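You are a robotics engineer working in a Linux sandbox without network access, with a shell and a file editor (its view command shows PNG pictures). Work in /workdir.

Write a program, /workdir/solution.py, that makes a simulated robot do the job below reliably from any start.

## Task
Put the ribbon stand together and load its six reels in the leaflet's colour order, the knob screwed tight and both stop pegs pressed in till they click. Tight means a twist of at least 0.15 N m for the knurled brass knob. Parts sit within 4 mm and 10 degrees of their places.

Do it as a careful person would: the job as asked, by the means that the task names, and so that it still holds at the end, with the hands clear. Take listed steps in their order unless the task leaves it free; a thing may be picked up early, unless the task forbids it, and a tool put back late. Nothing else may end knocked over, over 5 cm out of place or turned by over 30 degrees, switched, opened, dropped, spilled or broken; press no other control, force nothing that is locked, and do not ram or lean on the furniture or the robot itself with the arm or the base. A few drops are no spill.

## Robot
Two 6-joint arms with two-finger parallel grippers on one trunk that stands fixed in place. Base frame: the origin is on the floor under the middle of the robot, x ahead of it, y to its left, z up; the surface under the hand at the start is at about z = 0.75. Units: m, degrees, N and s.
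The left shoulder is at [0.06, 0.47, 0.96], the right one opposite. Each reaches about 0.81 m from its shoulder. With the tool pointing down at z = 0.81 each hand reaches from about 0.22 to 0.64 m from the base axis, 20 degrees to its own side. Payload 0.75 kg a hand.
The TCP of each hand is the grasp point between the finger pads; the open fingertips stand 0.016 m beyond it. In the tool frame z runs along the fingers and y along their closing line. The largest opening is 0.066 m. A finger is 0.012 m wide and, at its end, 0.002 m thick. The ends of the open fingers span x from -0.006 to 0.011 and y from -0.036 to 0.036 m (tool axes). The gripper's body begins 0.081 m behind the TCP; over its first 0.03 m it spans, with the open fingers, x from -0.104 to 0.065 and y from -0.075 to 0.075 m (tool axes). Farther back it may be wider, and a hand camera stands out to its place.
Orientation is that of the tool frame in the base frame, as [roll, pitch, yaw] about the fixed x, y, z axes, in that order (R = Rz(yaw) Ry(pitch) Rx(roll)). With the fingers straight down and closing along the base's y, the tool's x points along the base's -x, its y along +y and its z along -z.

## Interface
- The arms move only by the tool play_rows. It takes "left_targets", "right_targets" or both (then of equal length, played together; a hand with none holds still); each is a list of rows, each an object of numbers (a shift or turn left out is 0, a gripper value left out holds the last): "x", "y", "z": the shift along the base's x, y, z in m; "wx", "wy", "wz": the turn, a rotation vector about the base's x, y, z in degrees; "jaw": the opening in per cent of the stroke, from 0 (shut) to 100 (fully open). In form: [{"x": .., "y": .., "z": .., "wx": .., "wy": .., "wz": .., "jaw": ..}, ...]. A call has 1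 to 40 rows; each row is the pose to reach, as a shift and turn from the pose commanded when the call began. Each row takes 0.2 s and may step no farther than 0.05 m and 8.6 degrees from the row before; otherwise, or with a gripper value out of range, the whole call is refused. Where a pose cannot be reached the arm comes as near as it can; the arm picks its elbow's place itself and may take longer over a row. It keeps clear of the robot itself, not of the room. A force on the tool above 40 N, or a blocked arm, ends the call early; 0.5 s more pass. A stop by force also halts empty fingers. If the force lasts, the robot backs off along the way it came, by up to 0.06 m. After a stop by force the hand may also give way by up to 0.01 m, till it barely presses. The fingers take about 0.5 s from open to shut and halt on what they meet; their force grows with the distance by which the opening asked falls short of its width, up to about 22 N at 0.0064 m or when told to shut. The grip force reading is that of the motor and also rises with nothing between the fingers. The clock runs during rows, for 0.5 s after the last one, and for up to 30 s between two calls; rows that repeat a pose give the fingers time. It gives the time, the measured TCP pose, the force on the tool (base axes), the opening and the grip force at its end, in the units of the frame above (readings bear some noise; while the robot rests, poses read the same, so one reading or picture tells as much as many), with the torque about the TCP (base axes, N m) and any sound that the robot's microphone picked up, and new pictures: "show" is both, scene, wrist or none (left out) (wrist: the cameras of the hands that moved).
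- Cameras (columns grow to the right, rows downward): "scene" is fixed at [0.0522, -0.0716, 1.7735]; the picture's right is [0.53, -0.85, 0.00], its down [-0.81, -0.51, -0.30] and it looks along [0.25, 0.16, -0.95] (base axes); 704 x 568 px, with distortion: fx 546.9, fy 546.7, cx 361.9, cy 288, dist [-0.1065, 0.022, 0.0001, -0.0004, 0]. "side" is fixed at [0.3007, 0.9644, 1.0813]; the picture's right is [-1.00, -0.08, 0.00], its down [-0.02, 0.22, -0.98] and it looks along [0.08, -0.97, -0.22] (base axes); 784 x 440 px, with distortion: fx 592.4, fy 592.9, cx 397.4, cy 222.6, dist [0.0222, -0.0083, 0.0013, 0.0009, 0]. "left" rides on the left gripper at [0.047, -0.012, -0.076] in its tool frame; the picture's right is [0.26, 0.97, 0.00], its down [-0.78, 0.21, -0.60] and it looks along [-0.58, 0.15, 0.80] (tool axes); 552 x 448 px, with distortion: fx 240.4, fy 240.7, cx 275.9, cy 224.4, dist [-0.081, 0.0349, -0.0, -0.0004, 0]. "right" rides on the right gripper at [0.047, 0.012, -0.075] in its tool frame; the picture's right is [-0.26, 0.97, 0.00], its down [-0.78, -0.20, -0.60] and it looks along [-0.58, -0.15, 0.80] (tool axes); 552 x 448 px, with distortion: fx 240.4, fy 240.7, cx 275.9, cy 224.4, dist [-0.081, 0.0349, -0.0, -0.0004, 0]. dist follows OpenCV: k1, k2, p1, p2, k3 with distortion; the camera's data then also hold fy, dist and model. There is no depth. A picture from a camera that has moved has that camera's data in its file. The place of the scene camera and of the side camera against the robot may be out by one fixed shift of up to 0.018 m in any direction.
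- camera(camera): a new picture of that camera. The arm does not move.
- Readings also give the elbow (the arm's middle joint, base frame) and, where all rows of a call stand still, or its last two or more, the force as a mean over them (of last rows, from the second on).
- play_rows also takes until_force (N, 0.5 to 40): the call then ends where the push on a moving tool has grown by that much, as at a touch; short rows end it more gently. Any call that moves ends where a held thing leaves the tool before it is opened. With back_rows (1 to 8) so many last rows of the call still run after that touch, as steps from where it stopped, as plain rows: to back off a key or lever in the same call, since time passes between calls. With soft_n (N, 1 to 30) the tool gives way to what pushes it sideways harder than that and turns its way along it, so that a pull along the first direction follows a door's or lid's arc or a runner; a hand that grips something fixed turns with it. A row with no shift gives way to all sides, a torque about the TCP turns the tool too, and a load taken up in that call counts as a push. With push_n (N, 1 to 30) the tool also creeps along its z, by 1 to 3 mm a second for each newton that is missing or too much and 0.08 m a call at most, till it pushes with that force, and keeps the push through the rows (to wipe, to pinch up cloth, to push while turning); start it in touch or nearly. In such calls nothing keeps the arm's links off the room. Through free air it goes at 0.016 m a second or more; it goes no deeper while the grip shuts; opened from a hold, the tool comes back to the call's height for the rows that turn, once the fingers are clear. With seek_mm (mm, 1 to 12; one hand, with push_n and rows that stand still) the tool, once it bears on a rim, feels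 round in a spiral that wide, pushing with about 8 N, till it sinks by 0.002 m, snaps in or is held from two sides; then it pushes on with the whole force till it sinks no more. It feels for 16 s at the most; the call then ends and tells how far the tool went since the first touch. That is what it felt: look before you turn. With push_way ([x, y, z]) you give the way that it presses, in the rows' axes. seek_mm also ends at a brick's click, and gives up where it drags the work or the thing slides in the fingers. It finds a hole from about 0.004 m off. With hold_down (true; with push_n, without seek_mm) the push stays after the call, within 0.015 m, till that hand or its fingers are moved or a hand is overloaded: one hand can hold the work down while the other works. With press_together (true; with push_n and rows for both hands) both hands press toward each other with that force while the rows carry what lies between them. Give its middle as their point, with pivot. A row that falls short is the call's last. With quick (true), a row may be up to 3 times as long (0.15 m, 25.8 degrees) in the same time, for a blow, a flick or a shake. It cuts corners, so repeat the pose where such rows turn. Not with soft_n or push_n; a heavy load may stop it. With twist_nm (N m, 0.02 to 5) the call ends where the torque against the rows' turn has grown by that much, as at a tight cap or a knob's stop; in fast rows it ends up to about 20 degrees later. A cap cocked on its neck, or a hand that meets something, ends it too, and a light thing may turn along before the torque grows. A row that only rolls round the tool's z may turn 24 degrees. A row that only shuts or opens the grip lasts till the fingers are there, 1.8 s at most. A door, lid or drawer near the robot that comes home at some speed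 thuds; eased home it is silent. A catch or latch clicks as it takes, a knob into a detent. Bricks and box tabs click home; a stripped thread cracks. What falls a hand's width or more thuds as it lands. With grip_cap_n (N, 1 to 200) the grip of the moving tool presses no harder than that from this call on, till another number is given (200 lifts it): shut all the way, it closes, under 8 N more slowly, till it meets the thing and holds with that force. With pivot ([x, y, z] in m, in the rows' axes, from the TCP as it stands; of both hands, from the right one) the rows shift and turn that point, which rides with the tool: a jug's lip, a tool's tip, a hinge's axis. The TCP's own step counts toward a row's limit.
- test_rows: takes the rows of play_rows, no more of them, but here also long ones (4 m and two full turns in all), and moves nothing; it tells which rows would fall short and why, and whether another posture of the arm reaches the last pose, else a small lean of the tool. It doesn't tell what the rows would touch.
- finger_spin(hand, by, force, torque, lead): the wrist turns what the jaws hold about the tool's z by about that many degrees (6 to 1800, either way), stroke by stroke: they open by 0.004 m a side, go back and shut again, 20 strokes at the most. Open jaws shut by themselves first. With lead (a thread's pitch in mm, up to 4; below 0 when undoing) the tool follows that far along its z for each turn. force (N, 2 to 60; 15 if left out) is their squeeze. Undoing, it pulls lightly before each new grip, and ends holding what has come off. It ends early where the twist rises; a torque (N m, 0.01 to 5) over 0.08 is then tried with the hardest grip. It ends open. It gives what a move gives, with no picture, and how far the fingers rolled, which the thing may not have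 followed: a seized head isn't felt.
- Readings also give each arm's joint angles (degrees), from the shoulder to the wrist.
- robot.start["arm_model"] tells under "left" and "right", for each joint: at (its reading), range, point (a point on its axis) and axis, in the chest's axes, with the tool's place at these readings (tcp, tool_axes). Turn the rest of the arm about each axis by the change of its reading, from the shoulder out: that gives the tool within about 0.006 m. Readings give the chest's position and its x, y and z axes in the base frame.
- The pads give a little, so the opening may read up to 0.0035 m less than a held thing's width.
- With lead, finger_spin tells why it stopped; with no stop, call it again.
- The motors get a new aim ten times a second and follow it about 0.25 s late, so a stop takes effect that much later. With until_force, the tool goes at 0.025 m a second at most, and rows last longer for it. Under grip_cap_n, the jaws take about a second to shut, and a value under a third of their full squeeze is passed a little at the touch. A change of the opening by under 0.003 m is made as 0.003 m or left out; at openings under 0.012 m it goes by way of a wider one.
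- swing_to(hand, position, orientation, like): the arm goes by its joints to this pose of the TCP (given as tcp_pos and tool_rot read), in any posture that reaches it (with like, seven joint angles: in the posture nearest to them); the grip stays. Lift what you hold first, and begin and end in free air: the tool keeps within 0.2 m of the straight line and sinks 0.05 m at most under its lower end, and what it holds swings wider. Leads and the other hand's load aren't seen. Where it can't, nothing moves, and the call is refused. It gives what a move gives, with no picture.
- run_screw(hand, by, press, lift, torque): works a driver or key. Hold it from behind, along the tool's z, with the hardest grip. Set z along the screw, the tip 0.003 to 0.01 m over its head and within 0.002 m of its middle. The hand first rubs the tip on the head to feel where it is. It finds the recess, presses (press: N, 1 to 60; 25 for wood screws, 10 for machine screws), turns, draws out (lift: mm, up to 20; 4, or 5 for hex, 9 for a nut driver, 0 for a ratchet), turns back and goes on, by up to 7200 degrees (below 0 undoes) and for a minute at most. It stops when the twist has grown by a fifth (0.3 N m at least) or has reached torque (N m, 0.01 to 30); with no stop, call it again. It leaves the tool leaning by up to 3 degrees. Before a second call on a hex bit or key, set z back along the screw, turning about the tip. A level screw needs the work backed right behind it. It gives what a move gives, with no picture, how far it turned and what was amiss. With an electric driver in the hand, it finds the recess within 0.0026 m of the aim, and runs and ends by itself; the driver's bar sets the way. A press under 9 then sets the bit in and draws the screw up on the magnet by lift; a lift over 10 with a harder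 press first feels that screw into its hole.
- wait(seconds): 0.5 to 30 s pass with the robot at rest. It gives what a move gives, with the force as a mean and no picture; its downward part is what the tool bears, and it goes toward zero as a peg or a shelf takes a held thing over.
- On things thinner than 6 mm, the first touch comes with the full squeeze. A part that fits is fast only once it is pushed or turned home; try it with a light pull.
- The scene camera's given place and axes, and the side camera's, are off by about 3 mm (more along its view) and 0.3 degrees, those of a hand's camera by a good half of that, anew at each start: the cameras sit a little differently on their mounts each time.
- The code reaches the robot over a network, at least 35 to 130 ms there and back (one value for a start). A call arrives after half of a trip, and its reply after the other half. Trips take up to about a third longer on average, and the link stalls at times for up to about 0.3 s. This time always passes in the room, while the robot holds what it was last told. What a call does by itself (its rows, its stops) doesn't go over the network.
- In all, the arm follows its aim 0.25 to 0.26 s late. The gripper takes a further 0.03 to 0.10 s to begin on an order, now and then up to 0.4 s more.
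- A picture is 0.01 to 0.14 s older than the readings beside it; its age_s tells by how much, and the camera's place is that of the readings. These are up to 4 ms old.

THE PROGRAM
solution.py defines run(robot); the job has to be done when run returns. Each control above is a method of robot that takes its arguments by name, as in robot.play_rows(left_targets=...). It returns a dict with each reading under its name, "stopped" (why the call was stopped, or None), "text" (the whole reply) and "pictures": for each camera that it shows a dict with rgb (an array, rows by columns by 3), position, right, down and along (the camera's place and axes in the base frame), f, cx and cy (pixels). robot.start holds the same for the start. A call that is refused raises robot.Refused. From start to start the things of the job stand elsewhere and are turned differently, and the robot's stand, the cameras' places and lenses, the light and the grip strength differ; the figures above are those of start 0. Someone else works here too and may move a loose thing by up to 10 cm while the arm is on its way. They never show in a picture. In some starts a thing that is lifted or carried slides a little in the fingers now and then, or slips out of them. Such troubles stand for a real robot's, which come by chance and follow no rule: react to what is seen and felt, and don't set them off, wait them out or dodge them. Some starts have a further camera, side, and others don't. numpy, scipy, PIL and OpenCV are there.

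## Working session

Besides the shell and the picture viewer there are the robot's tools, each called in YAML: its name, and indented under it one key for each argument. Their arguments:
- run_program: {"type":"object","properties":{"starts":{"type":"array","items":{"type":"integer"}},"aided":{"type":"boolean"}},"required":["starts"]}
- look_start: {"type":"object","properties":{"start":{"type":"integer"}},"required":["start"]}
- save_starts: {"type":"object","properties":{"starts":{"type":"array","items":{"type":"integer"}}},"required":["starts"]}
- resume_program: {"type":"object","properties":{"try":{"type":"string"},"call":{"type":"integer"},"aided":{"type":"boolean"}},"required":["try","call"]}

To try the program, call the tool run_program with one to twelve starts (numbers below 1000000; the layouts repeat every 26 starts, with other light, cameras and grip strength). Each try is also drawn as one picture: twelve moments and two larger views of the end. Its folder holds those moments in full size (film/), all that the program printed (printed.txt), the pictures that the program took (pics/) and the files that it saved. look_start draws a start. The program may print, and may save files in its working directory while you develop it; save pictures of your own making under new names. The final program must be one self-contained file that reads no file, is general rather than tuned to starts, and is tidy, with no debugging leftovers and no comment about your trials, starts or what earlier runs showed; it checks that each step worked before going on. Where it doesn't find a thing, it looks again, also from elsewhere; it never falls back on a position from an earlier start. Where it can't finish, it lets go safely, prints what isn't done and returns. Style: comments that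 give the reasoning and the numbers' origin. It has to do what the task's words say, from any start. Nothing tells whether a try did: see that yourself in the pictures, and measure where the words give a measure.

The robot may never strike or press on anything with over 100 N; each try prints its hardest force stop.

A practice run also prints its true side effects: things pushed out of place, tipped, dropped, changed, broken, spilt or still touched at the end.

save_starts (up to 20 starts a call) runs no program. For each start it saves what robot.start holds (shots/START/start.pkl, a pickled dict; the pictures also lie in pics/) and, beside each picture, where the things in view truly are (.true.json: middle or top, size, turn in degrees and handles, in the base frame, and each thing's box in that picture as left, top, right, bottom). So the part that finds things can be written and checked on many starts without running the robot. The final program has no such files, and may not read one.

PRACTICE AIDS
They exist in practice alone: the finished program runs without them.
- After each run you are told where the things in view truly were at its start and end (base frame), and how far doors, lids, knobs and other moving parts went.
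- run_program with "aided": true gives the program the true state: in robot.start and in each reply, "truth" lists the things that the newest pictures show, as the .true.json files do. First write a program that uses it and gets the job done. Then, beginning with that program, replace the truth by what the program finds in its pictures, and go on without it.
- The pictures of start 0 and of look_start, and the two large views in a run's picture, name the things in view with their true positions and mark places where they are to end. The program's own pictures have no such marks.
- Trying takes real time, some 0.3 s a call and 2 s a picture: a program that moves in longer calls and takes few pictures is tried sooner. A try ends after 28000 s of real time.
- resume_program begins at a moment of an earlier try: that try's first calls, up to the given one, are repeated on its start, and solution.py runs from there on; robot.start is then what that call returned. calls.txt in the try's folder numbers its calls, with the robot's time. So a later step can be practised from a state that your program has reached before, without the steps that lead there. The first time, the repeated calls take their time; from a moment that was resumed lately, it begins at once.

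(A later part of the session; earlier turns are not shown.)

```bash
cd /workdir; cat src/c_parts.py src/g_plan.py
```

```text
# ---------------------------------------------------------------------------
# The kit's parts and the robot's fingers, as measured in close pictures.
# ---------------------------------------------------------------------------
TABLE = 0.75
PLATE_TOP = 0.023   # the plate stands on 3 mm feet
SEAT = 0.115        # top of the post, above the table
STUD_TOP = 0.141
HUB_HEIGHT = 0.016
BAR_AXIS = SEAT + HUB_HEIGHT / 2
BAR_END, PEG_HOLE, ROD_RADIUS = 0.113, 0.104, 0.006
REEL_PLACES = (0.028, 0.0545, 0.081)    # from the bar's middle, to scale off the leaflet's view from above
REEL_RADIUS, REEL_WIDTH, BORE_RADIUS = 0.027, 0.024, 0.0065
KNOB_RADIUS, KNOB_HEIGHT = 0.0113, 0.017
PEG_RADIUS, PEG_HEAD, PEG_PIN = 0.0065, 0.0157, 0.0104
PEG_TIP = vec(0, 0, -PEG_HEAD / 2 - PEG_PIN)


def stand_shape():
    """Origin under the post on the table, x along the plate, the label toward -y."""
    shape = Shape()
    shape.box((-0.0996, -0.0495, 0.0035), (0.0996, 0.0495, PLATE_TOP), "walnut")
    shape.box((-0.0119, -0.0169, PLATE_TOP), (0.0119, 0.0169, SEAT), "walnut")
    shape.box((-0.0119, -0.0169, SEAT), (0.0119, -0.011, SEAT + 0.006), "walnut")
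    shape.box((-0.0119, 0.011, SEAT), (0.0119, 0.0169, SEAT + 0.006), "walnut")
    shape.patch((0, -0.035, PLATE_TOP), (0.0405, 0, 0), (0, 0.0072, 0), UP, -LIGHTER)
    shape.patch((0, -0.0495, 0.013), (0.0405, 0, 0), (0, 0, 0.007), vec(0, -1, 0), -LIGHTER)
    return shape.rod(2, (0, 0, SEAT), STUD_TOP - SEAT, 0.0028, "steel", rims=(1,))


def bar_shape():
    """Origin in the middle of the hub, x along the bar, z along its holes."""
    shape = Shape().box((-0.013, -0.010, -HUB_HEIGHT / 2), (0.013, 0.010, HUB_HEIGHT / 2), "beech")
    for end in (-1, 1):
        # Each arm ends in a 3 mm chamfer; a thinner stub stands for it.
        shape.rod(0, (0.013 if end > 0 else -0.110, 0, 0), 0.097, ROD_RADIUS, "beech", rims=())
        shape.rod(0, (0.110 if end > 0 else -BAR_END, 0, 0), 0.003, 0.0037, "beech", rims=(int(end > 0),), sides=False)
        shape.ring((end * PEG_HOLE, 0, ROD_RADIUS - 0.0001), 2, 1, 0.0018, LIGHTER)
    shape.ring((0, 0, HUB_HEIGHT / 2), 2, 1, 0.0032, LIGHTER)
    return shape


def reel_shape():
    """Origin in the middle, z along the bore. Each white flange bears a ring in the ribbon's colour."""
    shape = Shape().rod(2, (0, 0, -REEL_WIDTH / 2), REEL_WIDTH, REEL_RADIUS, "card", rims=(), sides=False)
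    rings = ((REEL_RADIUS, ANY_STEP), (0.02275, LIGHTER), (0.013, -LIGHTER), (BORE_RADIUS, LIGHTER))
    for face, (radius, step) in product((-1, 1), rings):
        shape.ring((0, 0, face * REEL_WIDTH / 2), 2, face, radius, step)
    return shape


def knob_shape():
    """Origin in the middle, the closed end toward +z."""
    return Shape(0.0012).rod(2, (0, 0, -KNOB_HEIGHT / 2), KNOB_HEIGHT, KNOB_RADIUS, "brass", rounded=0.0003)


def peg_shape():
    """Origin in the middle of the head, the pin toward -z."""
    shape = Shape(0.001).rod(2, (0, 0, -PEG_HEAD / 2), PEG_HEAD, PEG_RADIUS, "walnut", rounded=0.0003)
    return shape.rod(2, PEG_TIP, PEG_PIN, 0.00185, "steel", rims=(0,), rounded=0.0002)


def block_shape():
    """The kit's spare block with two holes, which stays where it is. Origin in the middle."""
    shape = Shape().box((-0.04, -0.015, -0.008), (0.04, 0.015, 0.008), "beech")
    for end in (-1, 1):
        shape.ring((end * 0.025, 0, 0.008), 2, 1, 0.0018, LIGHTER)
    return shape


# One finger as two convex pieces: x, distance outward of half the opening, z (tool axes).
# The inner faces toe in by 5 degrees, so the grip lies near the tips, 4 mm off the tool's z axis.
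FINGER_BLADE = np.array([(-0.0004, 0, 0.016), (0.0094, 0, 0.016), (-0.0004, 0.002, 0.016), (0.0094, 0.002, 0.016),
                         (-0.024, 0.006, -0.053), (0.0215, 0.005, -0.036), (-0.024, 0.024, -0.053),
                         (0.0215, 0.021, -0.036), (0.0165, 0.012, -0.015)])
FINGER_ROOT = np.array([(x, y, z) for y in (0.006, 0.024) for x, z in (
    (0.021, -0.036), (0.029, -0.044), (0.032, -0.054), (0.029, -0.062), (-0.020, -0.080), (-0.024, -0.053))])


def on_finger(points, sign, width):
    return np.asarray(points) * (1, sign, 1) + (0, sign * width / 2, 0)


def finger_outline(width):
    """The fingers' straight edges that a hand camera sees dark against the table."""
    shape = Shape(0.001)
    for sign in (-1, 1):
        back, front, heel, outer, shin = on_finger(
            [(-0.0004, 0, 0.016), (0.0094, 0, 0.016), (-0.0164, 0.0041, -0.030),
             (0.0088, 0.0018, 0.0135), (0.0165, 0.0114, -0.015)], sign, width)
        face = vec(0.5, -0.4 * sign, -0.7)
        shape.line(back + 0.05 * (heel - back), heel, face, vec(-1, -sign, 0), LIGHTER)
        shape.line(back + 0.1 * (front - back), back + 0.9 * (front - back), face, UP, LIGHTER)
        shape.line(outer + (0.0012, 0, 0), shin, face, vec(1, 0, 0), LIGHTER)
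    return shape


def finger_mask(picture, mount, width):
    """The pixels that the fingers cover, with 3 px to spare."""
    mask = np.zeros(picture.hidden.shape, np.uint8)
    for sign in (-1, 1):
        for piece in (FINGER_BLADE, FINGER_ROOT):
            corners = apply(inv(mount), on_finger(piece, sign, width))
            share = np.linspace(0, 1, 5)[:, None, None, None]
            points = (share * corners[:, None] + (1 - share) * corners[None]).reshape(-1, 3)
            hull = cv2.convexHull(np.rint(picture.project(points[points[:, 2] > 0.004])).astype(np.int32))
            cv2.fillConvexPoly(mask, hull, 1)
    return cv2.dilate(mask, cv2.getStructuringElement(cv2.MORPH_ELLIPSE, (7, 7))) > 0


# ---------------------------------------------------------------------------
# How each kind of part lies on the table, and how it may be taken from there.
# ---------------------------------------------------------------------------
# Colours as log(R/G), log(B/G) and log brightness, each less the table's. Brass may glint.
TONES = dict(purple=[(0.29, 0.75, -0.5)], blue=[(-0.38, 0.55, -0.25)], green=[(-0.42, -0.34, -0.35)],
             yellow=[(0.08, -0.6, 0.15)], pink=[(0.27, 0.1, 0.1)], red=[(1.03, 0.09, -0.6)],
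             walnut=[(0.34, -0.22, -0.6)], beech=[(0.25, -0.36, -0.09)],
             brass=[(0.29, -1.04, -0.5), (0.1, -0.6, 0.3), (0.05, -0.15, 0.55)])
RIBBONS = ("purple", "blue", "green", "yellow", "pink", "red")
ALL_ROUND = tuple(range(0, 360, 15))
LYING = frame((-1, 0, 0), UP)       # a round part on its side, its -z end toward +x


class Hold(namedtuple("Hold", "part cost final")):
    """`part` is the part's pose in tool axes. Only a `final` hold suits the way onto the stand."""

    def near(self, part):
        distance, angle = gap(self.part, part)
        return distance < 0.005 and angle < 8.0


def tool_turn(direction, tilt=0.0, lean=0.0):
    """The fingers down, then tilted toward `direction` (camera low) and leant across it."""
    return rot_z(direction) @ rot_y(-tilt) @ rot_x(lean) @ np.diag([-1.0, 1.0, -1.0])


class Rest:
    """One way to lie on the table, at yaw 0.

    From above it shows as a `blob` (length, width, height). A search tries `turns` of the
    blob's yaw; `spins` are the yaws at which the part is the same as before.
    """

    def __init__(self, turn, height, blob, turns=(0,), spins=(0,)):
        self.pose, self.blob, self.turns, self.spins = pose(turn, (0, 0, height)), blob, turns, spins
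        self.holds = []

    def at(self, x, y, yaw):
        return pose(rot_z(yaw), np.stack(np.broadcast_arrays(x, y, TABLE), -1)) @ self.pose

    def taken(self, directions, tilts, lowest, final=False, cost=0.0, lean=0.0, across=0.004, height=None):
        """Add holds, the earlier tilts preferred, whose fingertips stay `lowest` above the table.

        The part's middle (or its point at `height`) lies at tool x = `across`, at most 8 mm into the fingers.
        """
        point = self.pose[:3, 3] if height is None else vec(0, 0, height)
        for direction, (rank, tilt) in product(directions, enumerate(tilts)):
            R = tool_turn(direction, tilt, lean)
            dip = min((FINGER_BLADE[:2, 0] - across) * R[2, 0])
            depth = max(0.008, FINGER_BLADE[0, 2] + (point[2] + dip - lowest) / R[2, 2])
            tool = pose(R, point - R @ (across, 0, depth))
            self.holds.append(Hold(inv(tool) @ self.pose, cost + 0.15 * rank, final))
        return self


# `widths` are the openings that a good grip reads, `opening` is the one to approach with,
# and `share` is the least share of its edges that a picture must show to count.
Kind = namedtuple("Kind", "shape rests widths opening share", defaults=([None], None, None, 0.4))

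# The camera or its bracket meets the table at tilts past 48 and -42 degrees.
STAND = Kind(stand_shape(), [
    Rest(None, 0.0, (0.2, 0.1, PLATE_TOP), turns=(0, 180))
    .taken((90, -90), (45, 30, 60, 72, -45, -60, -72, 80), 0, height=0.095)
    .taken((0, 180), (45, 30, 60, 72, -45, -60, -72, 80), 0, height=0.095, cost=0.3)
    .taken((90, -90), (72, 60, -72), 0, height=0.065, cost=1.0)], (0.020, 0.036), 0.06, 0.35)

# The fingertips must stay above the post's cheeks, which reach 6 mm up the hub.
BAR = Kind(bar_shape(), [
    Rest(None, HUB_HEIGHT / 2, (0.226, 0.012, 0.012), spins=(0, 180))
    .taken((0,), (0, 12, -12, 24, -24, 36, -36), 0.0075, True)
    .taken((0,), (0, 12, -12, 24, -24), 0.005, cost=0.5, lean=14)
    .taken((0,), (0, 12, -12, 24, -24), 0.005, cost=0.5, lean=-14)], (0.016, 0.024), 0.032, 0.4)

# The knob is screwed by rolling the wrist, so it is taken upright, the fingertips well above the hub.
KNOB = Kind(knob_shape(), [
    Rest(None, KNOB_HEIGHT / 2, (0.02, 0.02, 0.014), spins=ALL_ROUND)
    .taken((0,), (0,), 0.006, True)
    .taken((0,), (0, 15, 30, -15, 42, -30), 0.003)], (0.0185, 0.024), 0.042, 0.45)

# Reels and pegs go on with the tool turned by a right angle and the camera on top. The more
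# they were tilted when taken, the higher the arm then stays above the table.
REEL = Kind(reel_shape(), [
    Rest(None, REEL_WIDTH / 2, (0.042, 0.042, REEL_WIDTH), spins=ALL_ROUND)
    .taken((0,), (28, 20, 36), 0.0028, True)
    .taken((0,), (0, -20, 43, -34), 0.0028, cost=0.2)], (0.049, 0.056), 0.066, 0.5)

PEG = Kind(peg_shape(), [
    Rest(LYING, PEG_RADIUS, (0.014, 0.014, 0.008), turns=tuple(range(0, 360, 30)))
    .taken((0,), (20, 28, 12, 36), 0.0024, True, across=0.0045)
    .taken((0, 180), (20, 0, 32, -20, 43, -34), 0.0024, cost=0.2, across=0.0045)
    .taken((25, -25, 155, -155), (20, 32, 43), 0.0024, cost=3.0, across=0.0045)], (0.009, 0.021), 0.028, 0.4)

# The room that the stand takes once it is loaded.
LOADED = Kind(stand_shape().rod(0, (-BAR_END, 0, BAR_AXIS), 2 * BAR_END, REEL_RADIUS, "card"))

BLOCK = Kind(block_shape(), [Rest(None, 0.008, (0.08, 0.03, 0.016), spins=(0, 180))])


class Thing:
    """One part: where it is, and what carries it (nothing, an arm or another part)."""

    def __init__(self, name, kind, colour=None, place=None):
        self.name, self.kind, self.shape, self.colour = name, kind, kind.shape, colour
        self.rest, self.carrier, self.local = kind.rests[0], None, place
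        self.missing = False
        self.askew = False      # it may have turned in the fingers, and has to be taken anew
        self.firm = False       # it has its final place on the stand, and that has been measured

    @property
    def known(self):
        return self.local is not None and not self.missing

    @property
    def pose(self):
        return self.local if self.carrier is None else self.carrier.pose @ self.local

    def put(self, T, carrier=None):
        self.carrier, self.local = carrier, T if carrier is None else inv(carrier.pose) @ T

    def lose(self):
        self.carrier, self.local, self.missing, self.firm = None, self.pose, True, False

    def rides(self, carrier):
        return self.carrier is carrier or (isinstance(self.carrier, Thing) and self.carrier.rides(carrier))

    def levelled(self, T, pivot=(0, 0, 0)):
        """T turned about its own point `pivot` till it lies as the part rests."""
        return turned(T, turn_onto(T[:3, :3] @ self.rest.pose[2, :3], UP), pivot)

    def yaw(self):
        return float(bearing(self.pose[:3, :3] @ self.rest.pose[0, :3]))


# ---------------------------------------------------------------------------
# Planning: which hand takes a part how, where it is handed over, and where the stand must stand.
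# ---------------------------------------------------------------------------
STANDOFF = 0.07         # a hand looks at a part from this far back along its fingers
LIFT = 0.05             # and lifts it this far, over the other parts
PEEK = 0.022            # a held part hides the stud, so the hand looks past it from either side
RELAY_COST = 2.5        # putting a part down and taking it again, on the scale of Arm.strain

# A way holds a part's poses (stand axes) as it goes on, once for each turn that the part is free to make.
Way = namedtuple("Way", "kind poses costs")
Grasp = namedtuple("Grasp", "cost arm site hold")


def stud_way(kind, turns, height):
    """Down over the stud, for a part of that height."""
    top = STUD_TOP + height / 2
    run = pose(None, [(0, 0, top + 0.03), (0, PEEK, top + 0.012), (0, -PEEK, top + 0.012), (0, 0, SEAT + 0.024)])
    return Way(kind, pose(rot_z(vec(*turns)))[:, None] @ run, np.zeros(len(turns)))


def end_way(kind, turn, points):
    """At an end of the bar, turned as `turn` says or up to 30 degrees off that about the part's axis."""
    spins = vec(0, 15, -15, 30, -30)
    return Way(kind, pose((turn @ rot_z(spins))[:, None], points), np.abs(spins) / 15)


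def reel_way(end, place):
    return end_way(REEL, frame((end, 0, 0), -UP), [(end * x, 0, BAR_AXIS) for x in (0.16, place + 0.015)])


def peg_way(end):
    seated = BAR_AXIS + ROD_RADIUS + PEG_HEAD / 2
    return end_way(PEG, frame(UP, (end, 0, 0)), [(end * (PEG_HOLE + 0.02), 0, seated + 0.03), (end * PEG_HOLE, 0, seated)])


BAR_WAY = stud_way(BAR, (0, 180), HUB_HEIGHT)
KNOB_WAY = stud_way(KNOB, range(0, 360, 45), KNOB_HEIGHT)
END_WAYS = [way for end in (-1, 1) for way in (reel_way(end, REEL_PLACES[0]), peg_way(end))]


class Planner:
    def __init__(self, cell):
        self.cell = cell
        self.failures = Counter()       # a grasp or a move that has failed gives way to the next best
        self.hemmed_in = []             # parts that no hand gets at till the stand has made room

    def way_costs(self, arm, way, part, stands, obstacles):
        """The cost of each turn of a way, for a part that lies so in the hand, at one stand pose or many."""
        return arm.strain(stands[..., None, None, :, :] @ way.poses @ inv(part), way.kind.opening, obstacles) + way.costs

    def best_turn(self, arm, way, part):
        """The cost and the end pose of the best turn of a way, with the stand where it is."""
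        costs = self.way_costs(arm, way, part, self.cell.stand.pose, self.cell.obstacles(*self.assembly()))
        return costs.min(), way.poses[costs.argmin(), -1]

    def assembly(self):
        stand = self.cell.stand
        return [part for part in self.cell.parts if part is stand or part.rides(stand)]

    def grasp_costs(self, arm, thing, sites, part, obstacles):
        """The cost of taking a part up from each site, or of putting it down there."""
        tools = sites @ inv(part)
        run = [tools @ pose(None, (0, 0, -back)) for back in (0.0, STANDOFF / 2, STANDOFF)] + [shifted(tools, LIFT * UP)]
        return arm.strain(np.stack(run, -3), thing.kind.opening, obstacles)

    def grasps(self, thing, avoid=()):
        """For each arm and hold, the best way to take a part from where it lies."""
        sites = np.array([turned(thing.pose, rot_z(spin)) for spin in thing.rest.spins])
        obstacles, found = self.cell.obstacles(thing, also=avoid), []
        for arm, hold in product(self.cell.arms, thing.rest.holds):
            costs = self.grasp_costs(arm, thing, sites, hold.part, obstacles) + hold.cost
            costs += 0.7 * self.failures[thing, arm, id(hold)]
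            if np.isfinite(costs.min()):
                found.append(Grasp(costs.min(), arm, sites[costs.argmin()], hold))
        return sorted(found, key=lambda grasp: grasp.cost)

    def best_few(self, grasps, count=4):
        return [grasp for arm in self.cell.arms for grasp in [g for g in grasps if g.arm is arm][:count]]

    def onward(self, rest, way):
        """The holds from a rest that lead onto the stand, as grasps with no site."""
        grasps = [Grasp(self.best_turn(arm, way, hold.part)[0] + hold.cost, arm, None, hold)
                  for arm, hold in product(self.cell.arms, rest.holds) if hold.final]
        return sorted((grasp for grasp in grasps if np.isfinite(grasp.cost)), key=lambda grasp: grasp.cost)

    def site_costs(self, thing, sites, things):
        """What it costs to lay a part at each site: it needs bare table, and room among the things."""
        balls = thing.shape.balls
        centres = moved_balls(sites, balls)
        bare = (self.cell.bare[cell_of(centres)] - balls[:, 3]).min(-1)
        room = Obstacles(things, None).clearance(centres, balls[:, 3]).min(-1)
        # A peg may roll, so the edge of the table is kept at a distance.
        return np.where((bare > 0.012) & (room > 0.012), 2 * np.maximum(1 - bare / 0.05, 0) + (1 - room / 0.05), np.inf)

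    def lay_down(self, thing, grasps, onward=None, avoid=(), run=()):
        """The best of the grasps and a site to lay the part at, from which one of `onward` takes it up again.

        The site leaves room for the things to `avoid`, and for the stand to slide through the poses of `run`.
        """
        rest = thing.rest
        x, y = np.mgrid[0.24:0.66:0.025, -0.45:0.6:0.025].reshape(2, -1, 1)
        sites = rest.at(x, y, vec(*ALL_ROUND))
        costs = self.site_costs(thing, sites, [*self.cell.known(thing), *avoid, *(Thing("room", STAND, place=T) for T in run)])
        free = np.isfinite(costs).any(1)
        sites, costs = sites[free], costs[free] + np.linalg.norm(sites[free][..., :3, 3] - thing.pose[:3, 3], axis=-1)
        obstacles = Obstacles([other for other in self.cell.known(thing) if not other.rides(thing)] + list(avoid),
                              self.cell.clutter)
        if onward is not None:
            taking = np.min([np.full(costs.shape, np.inf)] + [
                self.grasp_costs(grasp.arm, thing, sites, grasp.hold.part, obstacles) + grasp.cost
                for grasp in self.best_few(onward, 3)], axis=0)
            costs = costs + np.min([np.roll(taking, -spin // 15, 1) for spin in rest.spins], axis=0)
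        sites, costs = sites[np.isfinite(costs)], costs[np.isfinite(costs)]
        best = (np.inf, None, None)
        for grasp in self.best_few(grasps) if len(sites) else ():
            total = costs + grasp.cost + self.grasp_costs(grasp.arm, thing, sites, grasp.hold.part, obstacles)
            best = min(best, (total.min(), grasp, sites[total.argmin()]), key=lambda entry: entry[0])
        return best

    def fetch(self, thing, way):
        """The grasp to begin with, and the site to lay the part at if that grasp doesn't lead onto the stand."""
        grasps, onward = self.grasps(thing), self.onward(thing.rest, way)
        best = min([(grasp.cost + next_.cost - grasp.hold.cost, grasp, None) for grasp, next_ in product(grasps, onward)
                    if grasp.arm is next_.arm and grasp.hold is next_.hold] + [(np.inf, None, None)],
                   key=lambda entry: entry[0])
        if best[0] > RELAY_COST + 1.0:
            cost, grasp, site = self.lay_down(thing, grasps, onward)
            best = min(best, (cost + RELAY_COST, grasp, site), key=lambda entry: entry[0])
        return best

    def work_costs(self, stands, ways):
        """How awkward the ways are, each with its best arm, for each of these poses of the stand."""
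        obstacles = Obstacles([self.cell.leaflet, self.cell.platform], self.cell.clutter)
        costs = sum((25.0 * (self.gaps(stands, part) < 0.05) for part in self.hemmed_in), np.zeros(len(stands)))
        for way in ways:
            able = np.isfinite(costs)
            part = way.kind.rests[0].holds[0].part
            costs[able] += np.min([self.way_costs(arm, way, part, stands[able], obstacles).min(-1)
                                   for arm in self.cell.arms], axis=0)
        return costs

    def stand_run(self, ways):
        """How to slide the stand to where the ways are easy: the first grasp, its run of poses, and the parts in its way.

        It is the cheapest path over a grid of the stand's poses, with one layer for standing free and one for each grasp.
        """
        cell, stand = self.cell, self.cell.stand
        loose = cell.loose()
        fixed = [thing for thing in cell.known(*loose, *self.assembly()) if thing.carrier is None]
        sites, tightness, here, (froms, tos, lengths) = self.stand_grid(fixed)
        count, obstacles = len(sites), Obstacles(fixed, cell.clutter)
        gaps = np.array([self.gaps(sites, part) for part in loose]).reshape(-1, count)
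        # A part is in the way where the stand comes within 12 mm of it, or nearer than it is already.
        hit = gaps < np.minimum(0.012, gaps[:, [here]] - 0.001)
        asides = np.array([RELAY_COST + 10 * self.failures[part] if self.grasps(part) else 1000.0 for part in loose])
        lengths = lengths + tightness[tos] + asides @ (hit[:, tos] & ~hit[:, froms])
        grasps, edges = [Grasp(0.0, arm, stand.pose, hold) for arm, hold in product(cell.arms, stand.rest.holds)], []
        first = {(grasp.arm, id(grasp.hold)): grasp.cost for grasp in self.grasps(stand)}
        for layer, grasp in enumerate(grasps, 1):
            strains = self.grasp_costs(grasp.arm, stand, sites, grasp.hold.part, obstacles)
            taking = strains + grasp.hold.cost
            taking[here] = first.get((grasp.arm, id(grasp.hold)), np.inf)
            # The wrist can't roll on from one end of its range to the other.
            q = grasp.arm.margins(sites @ inv(grasp.hold.part))[0][:, 3::2]
            sliding = np.where(np.abs(q[froms] - q[tos]).max(1) < 90, lengths + 0.02 * (strains[froms] + strains[tos]), np.inf)
            free, held = np.arange(count), layer * count + np.arange(count)
            for edge in ((free, held, taking + RELAY_COST), (held, free, strains + 0.01), (held[froms], held[tos], sliding)):
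                edges.append(np.array(edge)[:, np.isfinite(edge[2])])
        rows, columns, weights = np.hstack(edges)
        graph = csr_matrix((weights, (rows.astype(int), columns.astype(int))), ((len(grasps) + 1) * count,) * 2)
        costs, previous = dijkstra(graph, indices=here, return_predecessors=True, limit=500.0)
        # A part that ends close to the stand is harder to take.
        costs = costs[:count] + self.site_costs(stand, sites, fixed) + 1.5 * (~hit * np.maximum(1 - gaps / 0.05, 0)).sum(0)
        able = np.isfinite(costs)
        work = self.work_costs(sites[able], ways)
        costs[able] += np.where(work < self.work_costs(sites[[here]], ways) - 1.0, 1.5 * work, np.inf)
        if not np.isfinite(costs.min()):
            return None, None, []
        path = [costs.argmin()]
        while path[0] != here:
            path.insert(0, previous[path[0]])
        run = np.array(list(takewhile(lambda node: node >= count, path[1:]))) % count
        return grasps[path[1] // count - 1], sites[run], [part for part, near in zip(loose, hit) if near[run].any()]

    def stand_grid(self, fixed):
        """Poses of the stand, 15 mm and 15 degrees apart, on bare table and clear of the fixed things.

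        Gives them, a cost for each that is in a tight spot, the number of the present one, and the steps between them.
        """
        stand, balls = self.cell.stand, self.cell.stand.shape.balls
        steps = np.mgrid[-20:21, -20:21, -8:9].reshape(3, -1).T
        sites = stand.rest.at(*(vec(*stand.pose[:2, 3], stand.yaw()) + steps * (0.015, 0.015, 15)).T)
        here = len(steps) // 2
        bare = (self.cell.bare[cell_of(moved_balls(sites, balls))] - balls[:, 3]).min(-1)
        able = (bare > min(0.0, bare[here]) - 0.005) & (np.hypot(*steps.T[:2]) < 20.5)
        room = np.full(len(steps), -np.inf)
        room[able] = np.min([self.gaps(sites[able], thing) for thing in fixed], axis=0)
        able = room > min(0.005, room[here] - 0.002)
        numbers = np.pad(np.where(able, np.cumsum(able) - 1, -1).reshape(41, 41, 17), 1, constant_values=-1)
        links = []
        for step in steps[np.abs(steps).max(1) == 1]:
            tos = numbers[tuple((steps[able] + step + (21, 21, 9)).T)]
            # A metre of sliding costs 4, a quarter turn 1.
            links.append((np.flatnonzero(tos >= 0), tos[tos >= 0], np.full((tos >= 0).sum(), norm(step * (0.06, 0.06, 1 / 6)))))
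        return sites[able], 1.5 * np.maximum(1 - room[able] / 0.015, 0), able[:here].sum(), map(np.concatenate, zip(*links))

    def gaps(self, stands, thing):
        """How far a thing lies from the stand at each of these poses; the smaller of the two is taken as balls."""
        stand = self.cell.stand
        if thing.kind.rests[0] is None:
            shape, balls, poses = thing.shape, stand.shape.balls, inv(thing.pose) @ stands
        else:
            shape, balls, poses = stand.shape, thing.shape.balls, inv(stands) @ thing.pose
        return (shape.distance(moved_balls(poses, balls)) - balls[:, 3]).min(-1)
```

```bash
cd /workdir; cat src/e_arm.py
```

```text
# ---------------------------------------------------------------------------
# Keeping clear: the arm as balls among the things' shapes.
# ---------------------------------------------------------------------------
class Trouble(Exception):
    """A step did not work; the caller may look again and retry."""


class Refusal(Trouble):
    """The robot would not take a call; nothing has moved."""


class Obstacles:
    """Things to keep clear of, and a map of how far each cell of the table lies from unknown clutter."""

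    def __init__(self, things, clutter):
        self.bodies, self.clutter = [(thing.shape, thing.pose) for thing in things], clutter

    def clearance(self, centres, radii):
        """The room round each ball, counted up to 5 cm."""
        points, radii = centres.reshape(-1, 3), np.broadcast_to(radii, centres.shape[:-1]).ravel()
        room = np.full(len(points), 0.05)
        for shape, T in self.bodies:
            near = np.flatnonzero(np.linalg.norm(points - T[:3, 3], axis=1) < shape.size + 0.05 + radii)
            room[near] = np.minimum(room[near], shape.distance(apply(inv(T), points[near])) - radii[near])
        return room.reshape(centres.shape[:-1])

    def crowding(self, centres, radii):
        """How deep each ball is in the clutter, if that is 5 cm high."""
        above = np.maximum(centres[..., 2] - TABLE - 0.05, 0)
        return np.maximum(radii + 0.005 - np.hypot(self.clutter[cell_of(centres)], above), 0)


# The robot refuses to come nearer to its own platform than this box.
PLATFORM = Kind(Shape().box((-0.2, -0.6, 0.0), (0.187, 0.6, 0.842), "steel", edges=False))

FINGER_BALLS = np.array([(0.004, 0.002, 0.012, 0.004), (0.004, 0.003, 0.003, 0.007), (0.003, 0.006, -0.011, 0.011),
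                         (0.009, 0.012, -0.028, 0.011), (-0.006, 0.012, -0.028, 0.011),
                         (0.016, 0.014, -0.052, 0.017), (-0.008, 0.014, -0.052, 0.017), (0.0, 0.014, -0.072, 0.02)])


def gripper_balls(hand, width):
    """Fingers, rail, body, wrist, the small camera (+x) and the big bracket (-x), in tool axes."""
    fingers = [np.column_stack([on_finger(FINGER_BALLS[:, :3], sign, width), FINGER_BALLS[:, 3]]) for sign in (-1, 1)]
    lens = -0.012 * SIDE[hand]
    body = [(0.0, y, -0.098, 0.021) for y in (-0.057, -0.028, 0.0, 0.028, 0.057)] + [
        (-0.005, -0.02, -0.125, 0.033), (-0.005, 0.02, -0.125, 0.033), (-0.005, 0, -0.16, 0.036), (0, 0, -0.2, 0.045),
        (0.052, lens, -0.082, 0.015), (0.033, lens, -0.088, 0.009), (-0.045, 0, -0.135, 0.018),
        (-0.087, -0.009, -0.116, 0.02), (-0.087, 0.009, -0.116, 0.02), (-0.07, 0, -0.135, 0.024)]
    return np.vstack(fingers + [body])


def moved_balls(T, balls):
    """The centres of balls carried by one pose or many."""
    return balls[:, :3] @ np.swapaxes(T[..., :3, :3], -1, -2) + T[..., None, :3, 3]


# ---------------------------------------------------------------------------
# One arm. Its joints read true but for a fixed offset each, which the pictures reveal;
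# all poses here are true ones.
# ---------------------------------------------------------------------------
STROKE = 0.066
GRIP = vec(0.004, 0.0, 0.012)     # the middle of the pads' ends, in tool axes
FOREARM_BALLS = np.array([(0.15, 0.047), (0.3, 0.04), (0.5, 0.025), (0.7, 0.03), (1.0, 0.045)])  # share, radius
STIFFNESS = vec(160, 223, 365, 60, 130, 60)     # N m a radian: the force readings against each joint's lag
OVER_ALL = TABLE + 0.165        # the loaded stand is 15 cm high
PARKED = vec(-20, -15, 100, 0, 85, 0)     # swung out to its own side, out of the scene camera's view of the parts


class Arm:
    def __init__(self, cell, hand, start):
        self.cell, self.hand = cell, hand
        self.offset = np.zeros(6)
        self.table = None       # the table's colour in this hand's camera
        self.way_out = None     # the pose in free air that the hand can go straight back to from its work
        self.read(start)
        # `aim` is the posture last commanded; `bias` is how far the dead bands' edges lie off their usual place.
        self.bias = np.zeros((2, 6))
        self.aim = self.q + self.band(self.q).mean(0)
        self.given_mount = inv(forward(hand, self.q)[0]) @ Picture(start["pictures"][hand]).place
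        self.mount = self.given_mount

    def read(self, reply):
        self.width = reply[self.hand + "_grip_width"]
        self.torque = np.array(reply[self.hand + "_wrist_torque"], float)
        self.q = np.delete(np.array(reply[self.hand + "_joint angles"], float), 2)
        turn = Rotation.from_euler("xyz", reply[self.hand + "_tool_rot"], degrees=True).as_matrix()
        # The angles read to 0.1 degree (1 mm at the hand), the pose to 0.1 mm: take the angles from it.
        q = inverse(self.hand, pose(turn, reply[self.hand + "_tcp_pos"]))
        if np.abs(q - self.q).max() < 3.0:
            self.q = q

    def tool(self, q=None):
        return forward(self.hand, (self.q if q is None else q) + self.offset)[0]

    @property
    def pose(self):
        return self.tool()

    def margins(self, T):
        """The readings at which the tool is at T, and how far each lies inside its range.

        Under 15 degrees of wrist bend the robot might flip the wrist; a nearly straight elbow
        (at 11 degrees) can't be steered outward.
        """
        q = wrap(inverse(self.hand, T) - self.offset)
        low = np.maximum(JOINT_LOW, (-180, -180, 18 - self.offset[2], -180, 11, -180))
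        return q, np.minimum(q - low, JOINT_HIGH - q)

    def posture(self, T, margin=2.0):
        q, margins = self.margins(T)
        return q if margins.min() > margin else None

    def balls(self, q, width, load=np.zeros((0, 4))):
        """Centres and radii: the fingers first, then the gripper, its load and the forearm."""
        T, elbow, wrist = forward(self.hand, q + self.offset)
        hand = np.vstack([gripper_balls(self.hand, width), load])
        forearm = wrist[..., None, :] + FOREARM_BALLS[:, :1] * (elbow - wrist)[..., None, :]
        return np.concatenate([moved_balls(T, hand), forearm], -2), np.concatenate([hand[:, 3], FOREARM_BALLS[:, 1]])

    def off_platform(self, q, width):
        """The room to the platform as the robot reckons it, which is without the offsets."""
        centres, radii = self.balls(q - self.offset, width)
        return (PLATFORM.shape.distance(centres) - radii).min(-1)

    def strain(self, runs, width, obstacles):
        """How awkward each run of tool poses is, from 0 up; infinite where it can't be done.

        A joint within 25 degrees of its end costs up to 2, and so does a gap of under 15 mm.
        """
        q, margins = self.margins(runs)
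        # The last 10 degrees of the elbow give only 5 mm of reach; they are kept for corrections.
        margins = margins.min(-2) - (0, 0, 10, 0, 3, 0)
        cost = 2 * (np.maximum(1 - margins / 25, 0) ** 2).sum(-1) + 0.3 * ((q[..., 3::2] / (120, 180)) ** 2).sum(-1).max(-1)
        cost[(margins.min(-1) < 4) | (np.ptp(q, axis=-2).max(-1) > 90)] = np.inf
        able = np.isfinite(cost)
        centres, radii = self.balls(q[able], width)
        over_table = (centres[..., 2] - radii - TABLE)[..., 2 * len(FINGER_BALLS):]
        room = np.minimum(obstacles.clearance(centres, radii).min((1, 2)), over_table.min((1, 2)))
        room = np.minimum(room, self.off_platform(q[able], width).min(1))
        cost[able] += np.where(room > 0.001, 2 * np.maximum(1 - room / 0.015, 0) ** 2, np.inf)
        cost[able] += 300 * obstacles.crowding(centres, radii).max((1, 2))
        return cost

    def band(self, q):
        """Command minus reading (degrees) at which each joint starts to turn down and up.

        The joints are springs with dry friction. At the shoulder, sag and friction grow
        with how far out the elbow and the wrist are; the figures are from small test moves.
        """
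        _, elbow, wrist = forward(self.hand, q)
        out_elbow, out_wrist = (norm((p - shoulder(self.hand))[:2]) for p in (elbow, wrist))
        return self.bias + np.array([(-0.14, -0.4 - 4.7 * out_wrist, -0.78, -0.18, -0.28, -0.2),
                                     (0.14, 0.15 - 2.4 * out_elbow, 0.18, 0.22, 0.20, 0.22)])

    def aims(self, postures):
        """The commands that lead the joints through these postures, each dead band taken up."""
        q, slack, commands = self.q.copy(), self.aim - self.q, []
        for goal in postures:
            low, high = self.band(goal)
            moves = np.abs(goal - q) > 0.1
            slack = np.clip(np.where(moves, np.where(goal > q, high, low), slack), low, high)
            q = np.where(moves, goal, q)
            commands.append(q + slack)
        return commands

    def play(self, commands, jaw=None, **options):
        """One call of rows through the commanded postures."""
        start = forward(self.hand, self.aim)[0]
        rows = []
        for command in commands:
            T = forward(self.hand, command)[0]
            values = np.concatenate([T[:3, 3] - start[:3, 3], rotvec(T[:3, :3] @ start[:3, :3].T)])
            rows.append(dict(zip(("x", "y", "z", "wx", "wy", "wz"), map(float, values))))
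            if jaw is not None:
                rows[-1]["jaw"] = float(np.clip(100 * jaw / STROKE, 0, 100))
        reply = self.cell.call("play_rows", **{self.hand + "_targets": rows}, **options)
        self.aim = commands[-1]
        if reply["stopped"]:
            self.relax()
        return reply

    def swing(self, command):
        """Command a posture outright. Rows leave each joint some 0.2 degrees off its aim, this 0.05."""
        T = forward(self.hand, command)[0]
        angles = Rotation.from_matrix(T[:3, :3]).as_euler("xyz", degrees=True)
        try:
            reply = self.cell.call("swing_to", hand=self.hand, position=T[:3, 3].tolist(),
                                   orientation=angles.tolist(), like=np.insert(command, 2, 0.0).tolist())
        except Refusal:
            return self.play([command] * 2)
        self.aim = command
        if reply["stopped"]:
            self.aim = self.q + self.band(self.q).mean(0)
            raise Trouble(f"the {self.hand} arm was stopped: {reply['stopped']}")
        return reply

    def relax(self):
        """Command the present posture, so that the arm bears on nothing."""
        self.swing(self.q + self.band(self.q).mean(0))

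    def follow(self, postures, jaw=None, rest=1, **options):
        """Go through the postures, a row each, and stand for `rest` more rows."""
        commands = []
        for command in self.aims(postures):
            last = commands[-1] if commands else self.aim
            distance, angle = gap(forward(self.hand, last)[0], forward(self.hand, command)[0])
            parts = int(max(distance / 0.045, angle / 8.0)) + 1
            commands += [last + (command - last) * (k + 1) / parts for k in range(parts)]
        commands += [commands[-1]] * rest
        # A row's turn is counted from the call's start, so no call may turn the tool half a turn.
        for first in range(0, len(commands), 21):
            reply = self.play(commands[first:first + 21], jaw, **options)
            if reply["stopped"]:
                raise Trouble(f"the {self.hand} arm was stopped: {reply['stopped']}")
        return reply

    def line(self, A, B, step, margin=1.0):
        """Postures along the straight way from pose A to pose B, or None if it leaves the arm's range."""
        distance, angle = gap(A, B)
        count = int(max(distance / step, angle / 4.0)) + 1
        postures = [self.posture(between(A, B, (k + 1) / count), margin) for k in range(count)]
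        if any(q is None for q in postures) or any(np.abs(a - b).max() > 60 for a, b in zip(postures, postures[1:])):
            return None
        return postures

    def glide(self, T, step=0.008, **options):
        """Go straight to T, `step` m a row."""
        postures = self.line(self.tool(), T, step)
        if postures is None or np.abs(postures[0] - self.q).max() > 60:
            raise Trouble(f"the {self.hand} arm can't go straight to its goal")
        return self.follow(postures, **options)

    def jacobian(self, q, tip):
        """How far tool point `tip` goes (m) and the tool turns (degrees) for a degree of each joint."""
        now, probes = self.tool(q), [self.tool(q + 0.01 * d) for d in np.eye(6)]
        return np.array([np.concatenate([apply(P, tip) - apply(now, tip), rotvec(P[:3, :3] @ now[:3, :3].T)])
                         for P in probes]).T / 0.01

    def stroke(self, T, tip, way):
        """A joint step that takes tool point `tip` 4 mm along `way` and turns every joint by a sure amount.

        A joint that hardly turns may rest anywhere in its dead band, so the tool may tilt
        by a degree about the tip to give each joint something to do.
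        """
        J = self.jacobian(self.posture(T, 0.0), tip)
        turns = np.random.default_rng(0).normal(0, 1, (400, 3))
        turns /= np.linalg.norm(turns, axis=1)[:, None]
        steps = np.linalg.solve(J, np.column_stack([np.tile(0.004 * way, (400, 1)), turns]).T).T
        return steps[np.argmax((np.abs(steps[:, :5]) / (0.15, 0.25, 0.3, 0.45, 0.35)).min(1))]

    def settle(self, T, tip=GRIP, way=-UP, within=0.0005, along=0.0015, tries=5):
        """Bring tool point `tip` to its place at pose T, to `within` across `way` and `along` along it.

        The arm backs off 5 mm and comes in along `way`. Friction then holds every joint back
        by the same amount each time (to 0.25 mm at the hand), so each miss corrects the next run.
        """
        if self.posture(T, 1.0) is None:
            raise Trouble(f"the {self.hand} arm can't reach its goal")
        step = self.stroke(T, tip, way)
        if gap(self.tool(), T)[0] > 0.008 or gap(self.tool(), T)[1] > 4.0:
            self.glide(shifted(T, -0.005 * way), rest=0)
        for attempt in range(tries):
            q = self.posture(T, 0.0)
            low, high = self.band(q)
            self.swing(q - 1.3 * step + np.where(step > 0, low, high))
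            self.swing(q + np.where(step > 0, high, low))
            self.bias[(step > 0).astype(int), np.arange(6)] += (0.9 if attempt == 0 else 0.6) * (q - self.q)
            self.bias = np.clip(self.bias, -1.5, 1.5)
            miss = apply(T, tip) - apply(self.tool(), tip)
            if norm(np.cross(miss, way)) < within and abs(miss @ way) < along:
                return True
        return False

    def feel(self, T, tip, depth, way=-UP):
        """Settle at T and go on in the same stroke, 2 mm at a time; tells whether `tip` met something within `depth`."""
        self.settle(T, tip, way, within=0.0003)
        step, marks = self.stroke(T, tip, way) / 2, [apply(self.pose, tip) @ way]
        while marks[-1] < apply(T, tip) @ way + depth:
            self.swing(self.aim + step)
            marks.append(apply(self.pose, tip) @ way)
            # A joint may stick for one step in free air, but not for two; these press with about 3 N.
            if len(marks) > 2 and marks[-1] - marks[-3] < 0.0014:
                return True
        return False

    def press(self, tip, force, q=None):
        """Bear straight down on what tool point `tip` touches, in this posture or in `q`; gives how far the tip went.

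        Sent straight down, the springy arm would push sideways with 0.7 of its force and slide off.
        So each joint is wound up by its own share of the force, and by half of its friction.
        """
        q = self.q if q is None else q
        before, torques = apply(self.pose, tip), -force * np.degrees(self.jacobian(q, tip)[2])
        low, high = self.band(q)
        self.swing(q + np.degrees(torques / STIFFNESS) + (low + high) / 2 + np.tanh(torques) * (high - low) / 4)
        return apply(self.pose, tip) - before

    def set_jaw(self, width, rows=3, **options):
        return self.play([self.aim] * rows, jaw=width, **options)

    def roll(self, angle, step, **options):
        """Turn the last joint alone by `angle`, `step` degrees a row; a stop ends it."""
        count = math.ceil(abs(angle) / step)
        commands = [self.aim + vec(0, 0, 0, 0, 0, angle * (k + 1) / count) for k in range(count)]
        for first in range(0, count, int(170 / step)):
            reply = self.play(commands[first:first + int(170 / step)], **options)
            if reply["stopped"]:
                break
        return reply

    def withdraw(self):
        way_out, self.way_out = self.way_out, None
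        for share in (1.0, 0.6, 0.3) if way_out is not None else ():
            if self.line(self.pose, between(self.pose, way_out, share), 0.008):
                return self.glide(between(self.pose, way_out, share))

    def route(self, goal, obstacles, width, load):
        """Postures that lead to the goal posture with 15 mm of room, or as much as the two ends have."""
        def room(postures):
            centres, radii = self.balls(np.array(postures), width, load)
            least = np.minimum(obstacles.clearance(centres, radii), centres[..., 2] - radii - TABLE - 0.015).min(-1)
            return np.minimum(least, self.off_platform(np.array(postures), width))

        def clear(corners):
            postures = []
            for a, b in zip(corners, corners[1:]):
                count = int(max(np.abs(b - a)[:3].sum() / 2.0, np.abs(b - a)[3:].sum() / 6.0)) + 1
                postures += [a + (b - a) * (k + 1) / count for k in range(count)]
            ramp = 0.001 * np.arange(len(postures))
            return np.all(room(postures) > np.minimum(np.minimum(ends[0] + ramp, ends[1] + ramp[::-1]), 0.015))

        def raised(q, lift):
            # Drawing the shoulder back lifts the hand; the wrist makes up for it.
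            return np.clip(q + (0, -lift, 0, 0, lift * math.cos(math.radians(q[3])), 0),
                           np.maximum(JOINT_LOW + 5, (-180, -180, 25, -180, 15, -180)), JOINT_HIGH - 5)

        def ascent(q):
            """From q straight up till hand and load are over all things, or as far as there is room and reach."""
            centres, radii = self.balls(q, width, load)
            postures = [q]
            for lift in np.arange(0.025, OVER_ALL - (centres[:, 2] - radii).min() + 0.025, 0.025):
                higher = self.posture(shifted(self.tool(q), lift * UP))
                if higher is None or np.abs(higher - postures[-1]).max() > 30 or room([higher]) < min(room([q]), 0.015):
                    break
                postures.append(higher)
            return postures

        def options(start, end, chances):
            straight = self.line(self.tool(start), self.tool(end), 0.02) if len(load) else None
            if straight and np.abs(straight[0] - start).max() < 30:
                yield straight[:-1]
            for a, b in ((0, 0), (8, 0), (0, 8), (8, 8), (16, 0), (0, 16), (16, 8), (8, 16), (16, 16), (25, 25)):
                yield [raised(start, a)] * (a > 0) + [raised(end, b)] * (b > 0)
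            generator = np.random.default_rng(0)
            for _ in range(chances):
                yield [raised(q + generator.normal(0, 1, 6) * (10, 0, 12, 12, 12, 15), generator.uniform(5, 35))
                       for q in (start, end)]

        ends = room([self.q, goal]) - 0.002
        # Somebody may shift the stand meanwhile, so long ways lead over the top of it; but a part
        # that goes back to the table stays low, in case it slips.
        high = gap(self.tool(), self.tool(goal))[0] > 0.04 and not (len(load) and self.tool(goal)[2, 3] < TABLE + 0.1)
        for up, down, chances in [(ascent(self.q), ascent(goal)[::-1], 0)] * int(high) + [([self.q], [goal], 400)]:
            for vias in options(up[-1], down[0], chances):
                if clear(up + vias + down):
                    return up + vias + down
        raise Trouble(f"the {self.hand} arm finds no free way")

    def travel(self, goal, obstacles, load, jaw=None):
        """Go to a posture round the obstacles, easing in at the end."""
        corners = self.route(goal, obstacles, max(self.width, jaw or 0.0), load)
        postures = []
        for a, b in zip(corners, corners[1:]):
            length = max(np.abs(b - a) / (5.0, 5.0, 7.0, 7.0, 8.0, 12.0))
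            count = int(max(length, gap(self.tool(a), self.tool(b))[1] / 7.0)) + 1
            shares = (np.arange(count) + 1) / count
            if b is goal:
                shares = np.concatenate([shares[:-1], 1 - vec(0.4, 0.1, 0) / count])
            postures += [a + (b - a) * share for share in shares]
        self.bias *= 0.5
        self.follow(postures, jaw)
        if np.abs(self.q - goal).max() > 8.0:
            raise Trouble(f"the {self.hand} arm did not get where it was sent")

    def look(self):
        """A picture of the hand's camera, with its true place and the fingers masked."""
        picture = Picture(self.cell.call("camera", camera=self.hand)["pictures"][self.hand])
        picture.q, picture.opening = self.q, self.width
        return self.place(picture)

    def place(self, picture):
        picture.place, picture.table = self.tool(picture.q) @ self.mount, self.table
        picture.hidden = finger_mask(picture, self.mount, picture.opening)
        return picture

    def find_mount(self, pictures):
        """Where the camera truly sits, from the open fingers' outline; it may be 8 mm out along its view."""
        outline, spread = finger_outline(self.width), vec(0.05, 0.05, 0.05, 0.003, 0.003, 0.005)
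        # The lightest of all views has the fingers on a light ground; cutting off the dark tones
        # wipes out the edges between their own faces.
        lightest = np.max([picture.rgb for picture in pictures], axis=0)
        flat = pictures[0].showing(np.maximum(lightest, 0.5 * np.percentile(lightest, 75)))
        rough = max((fit_shape(flat, outline, inv(shifted(self.given_mount, (0, y, z))), spread, (10, 7, 4, 3),
                               prior=inv(self.given_mount))
                     for y in (-0.003, 0.0, 0.003) for z in (-0.005, 0.0, 0.005)), key=lambda fit: fit.share)
        fits = [fit_shape(picture.showing(picture.rgb), outline, rough.X, spread, (2, 2), prior=inv(self.given_mount))
                for picture in pictures]
        places = [inv(fit.X)[:3, 3] for fit in fits if fit.share > 0.7]
        if places:
            self.mount = pose(self.given_mount[:3, :3], np.median(places, axis=0))
        return bool(places)
```

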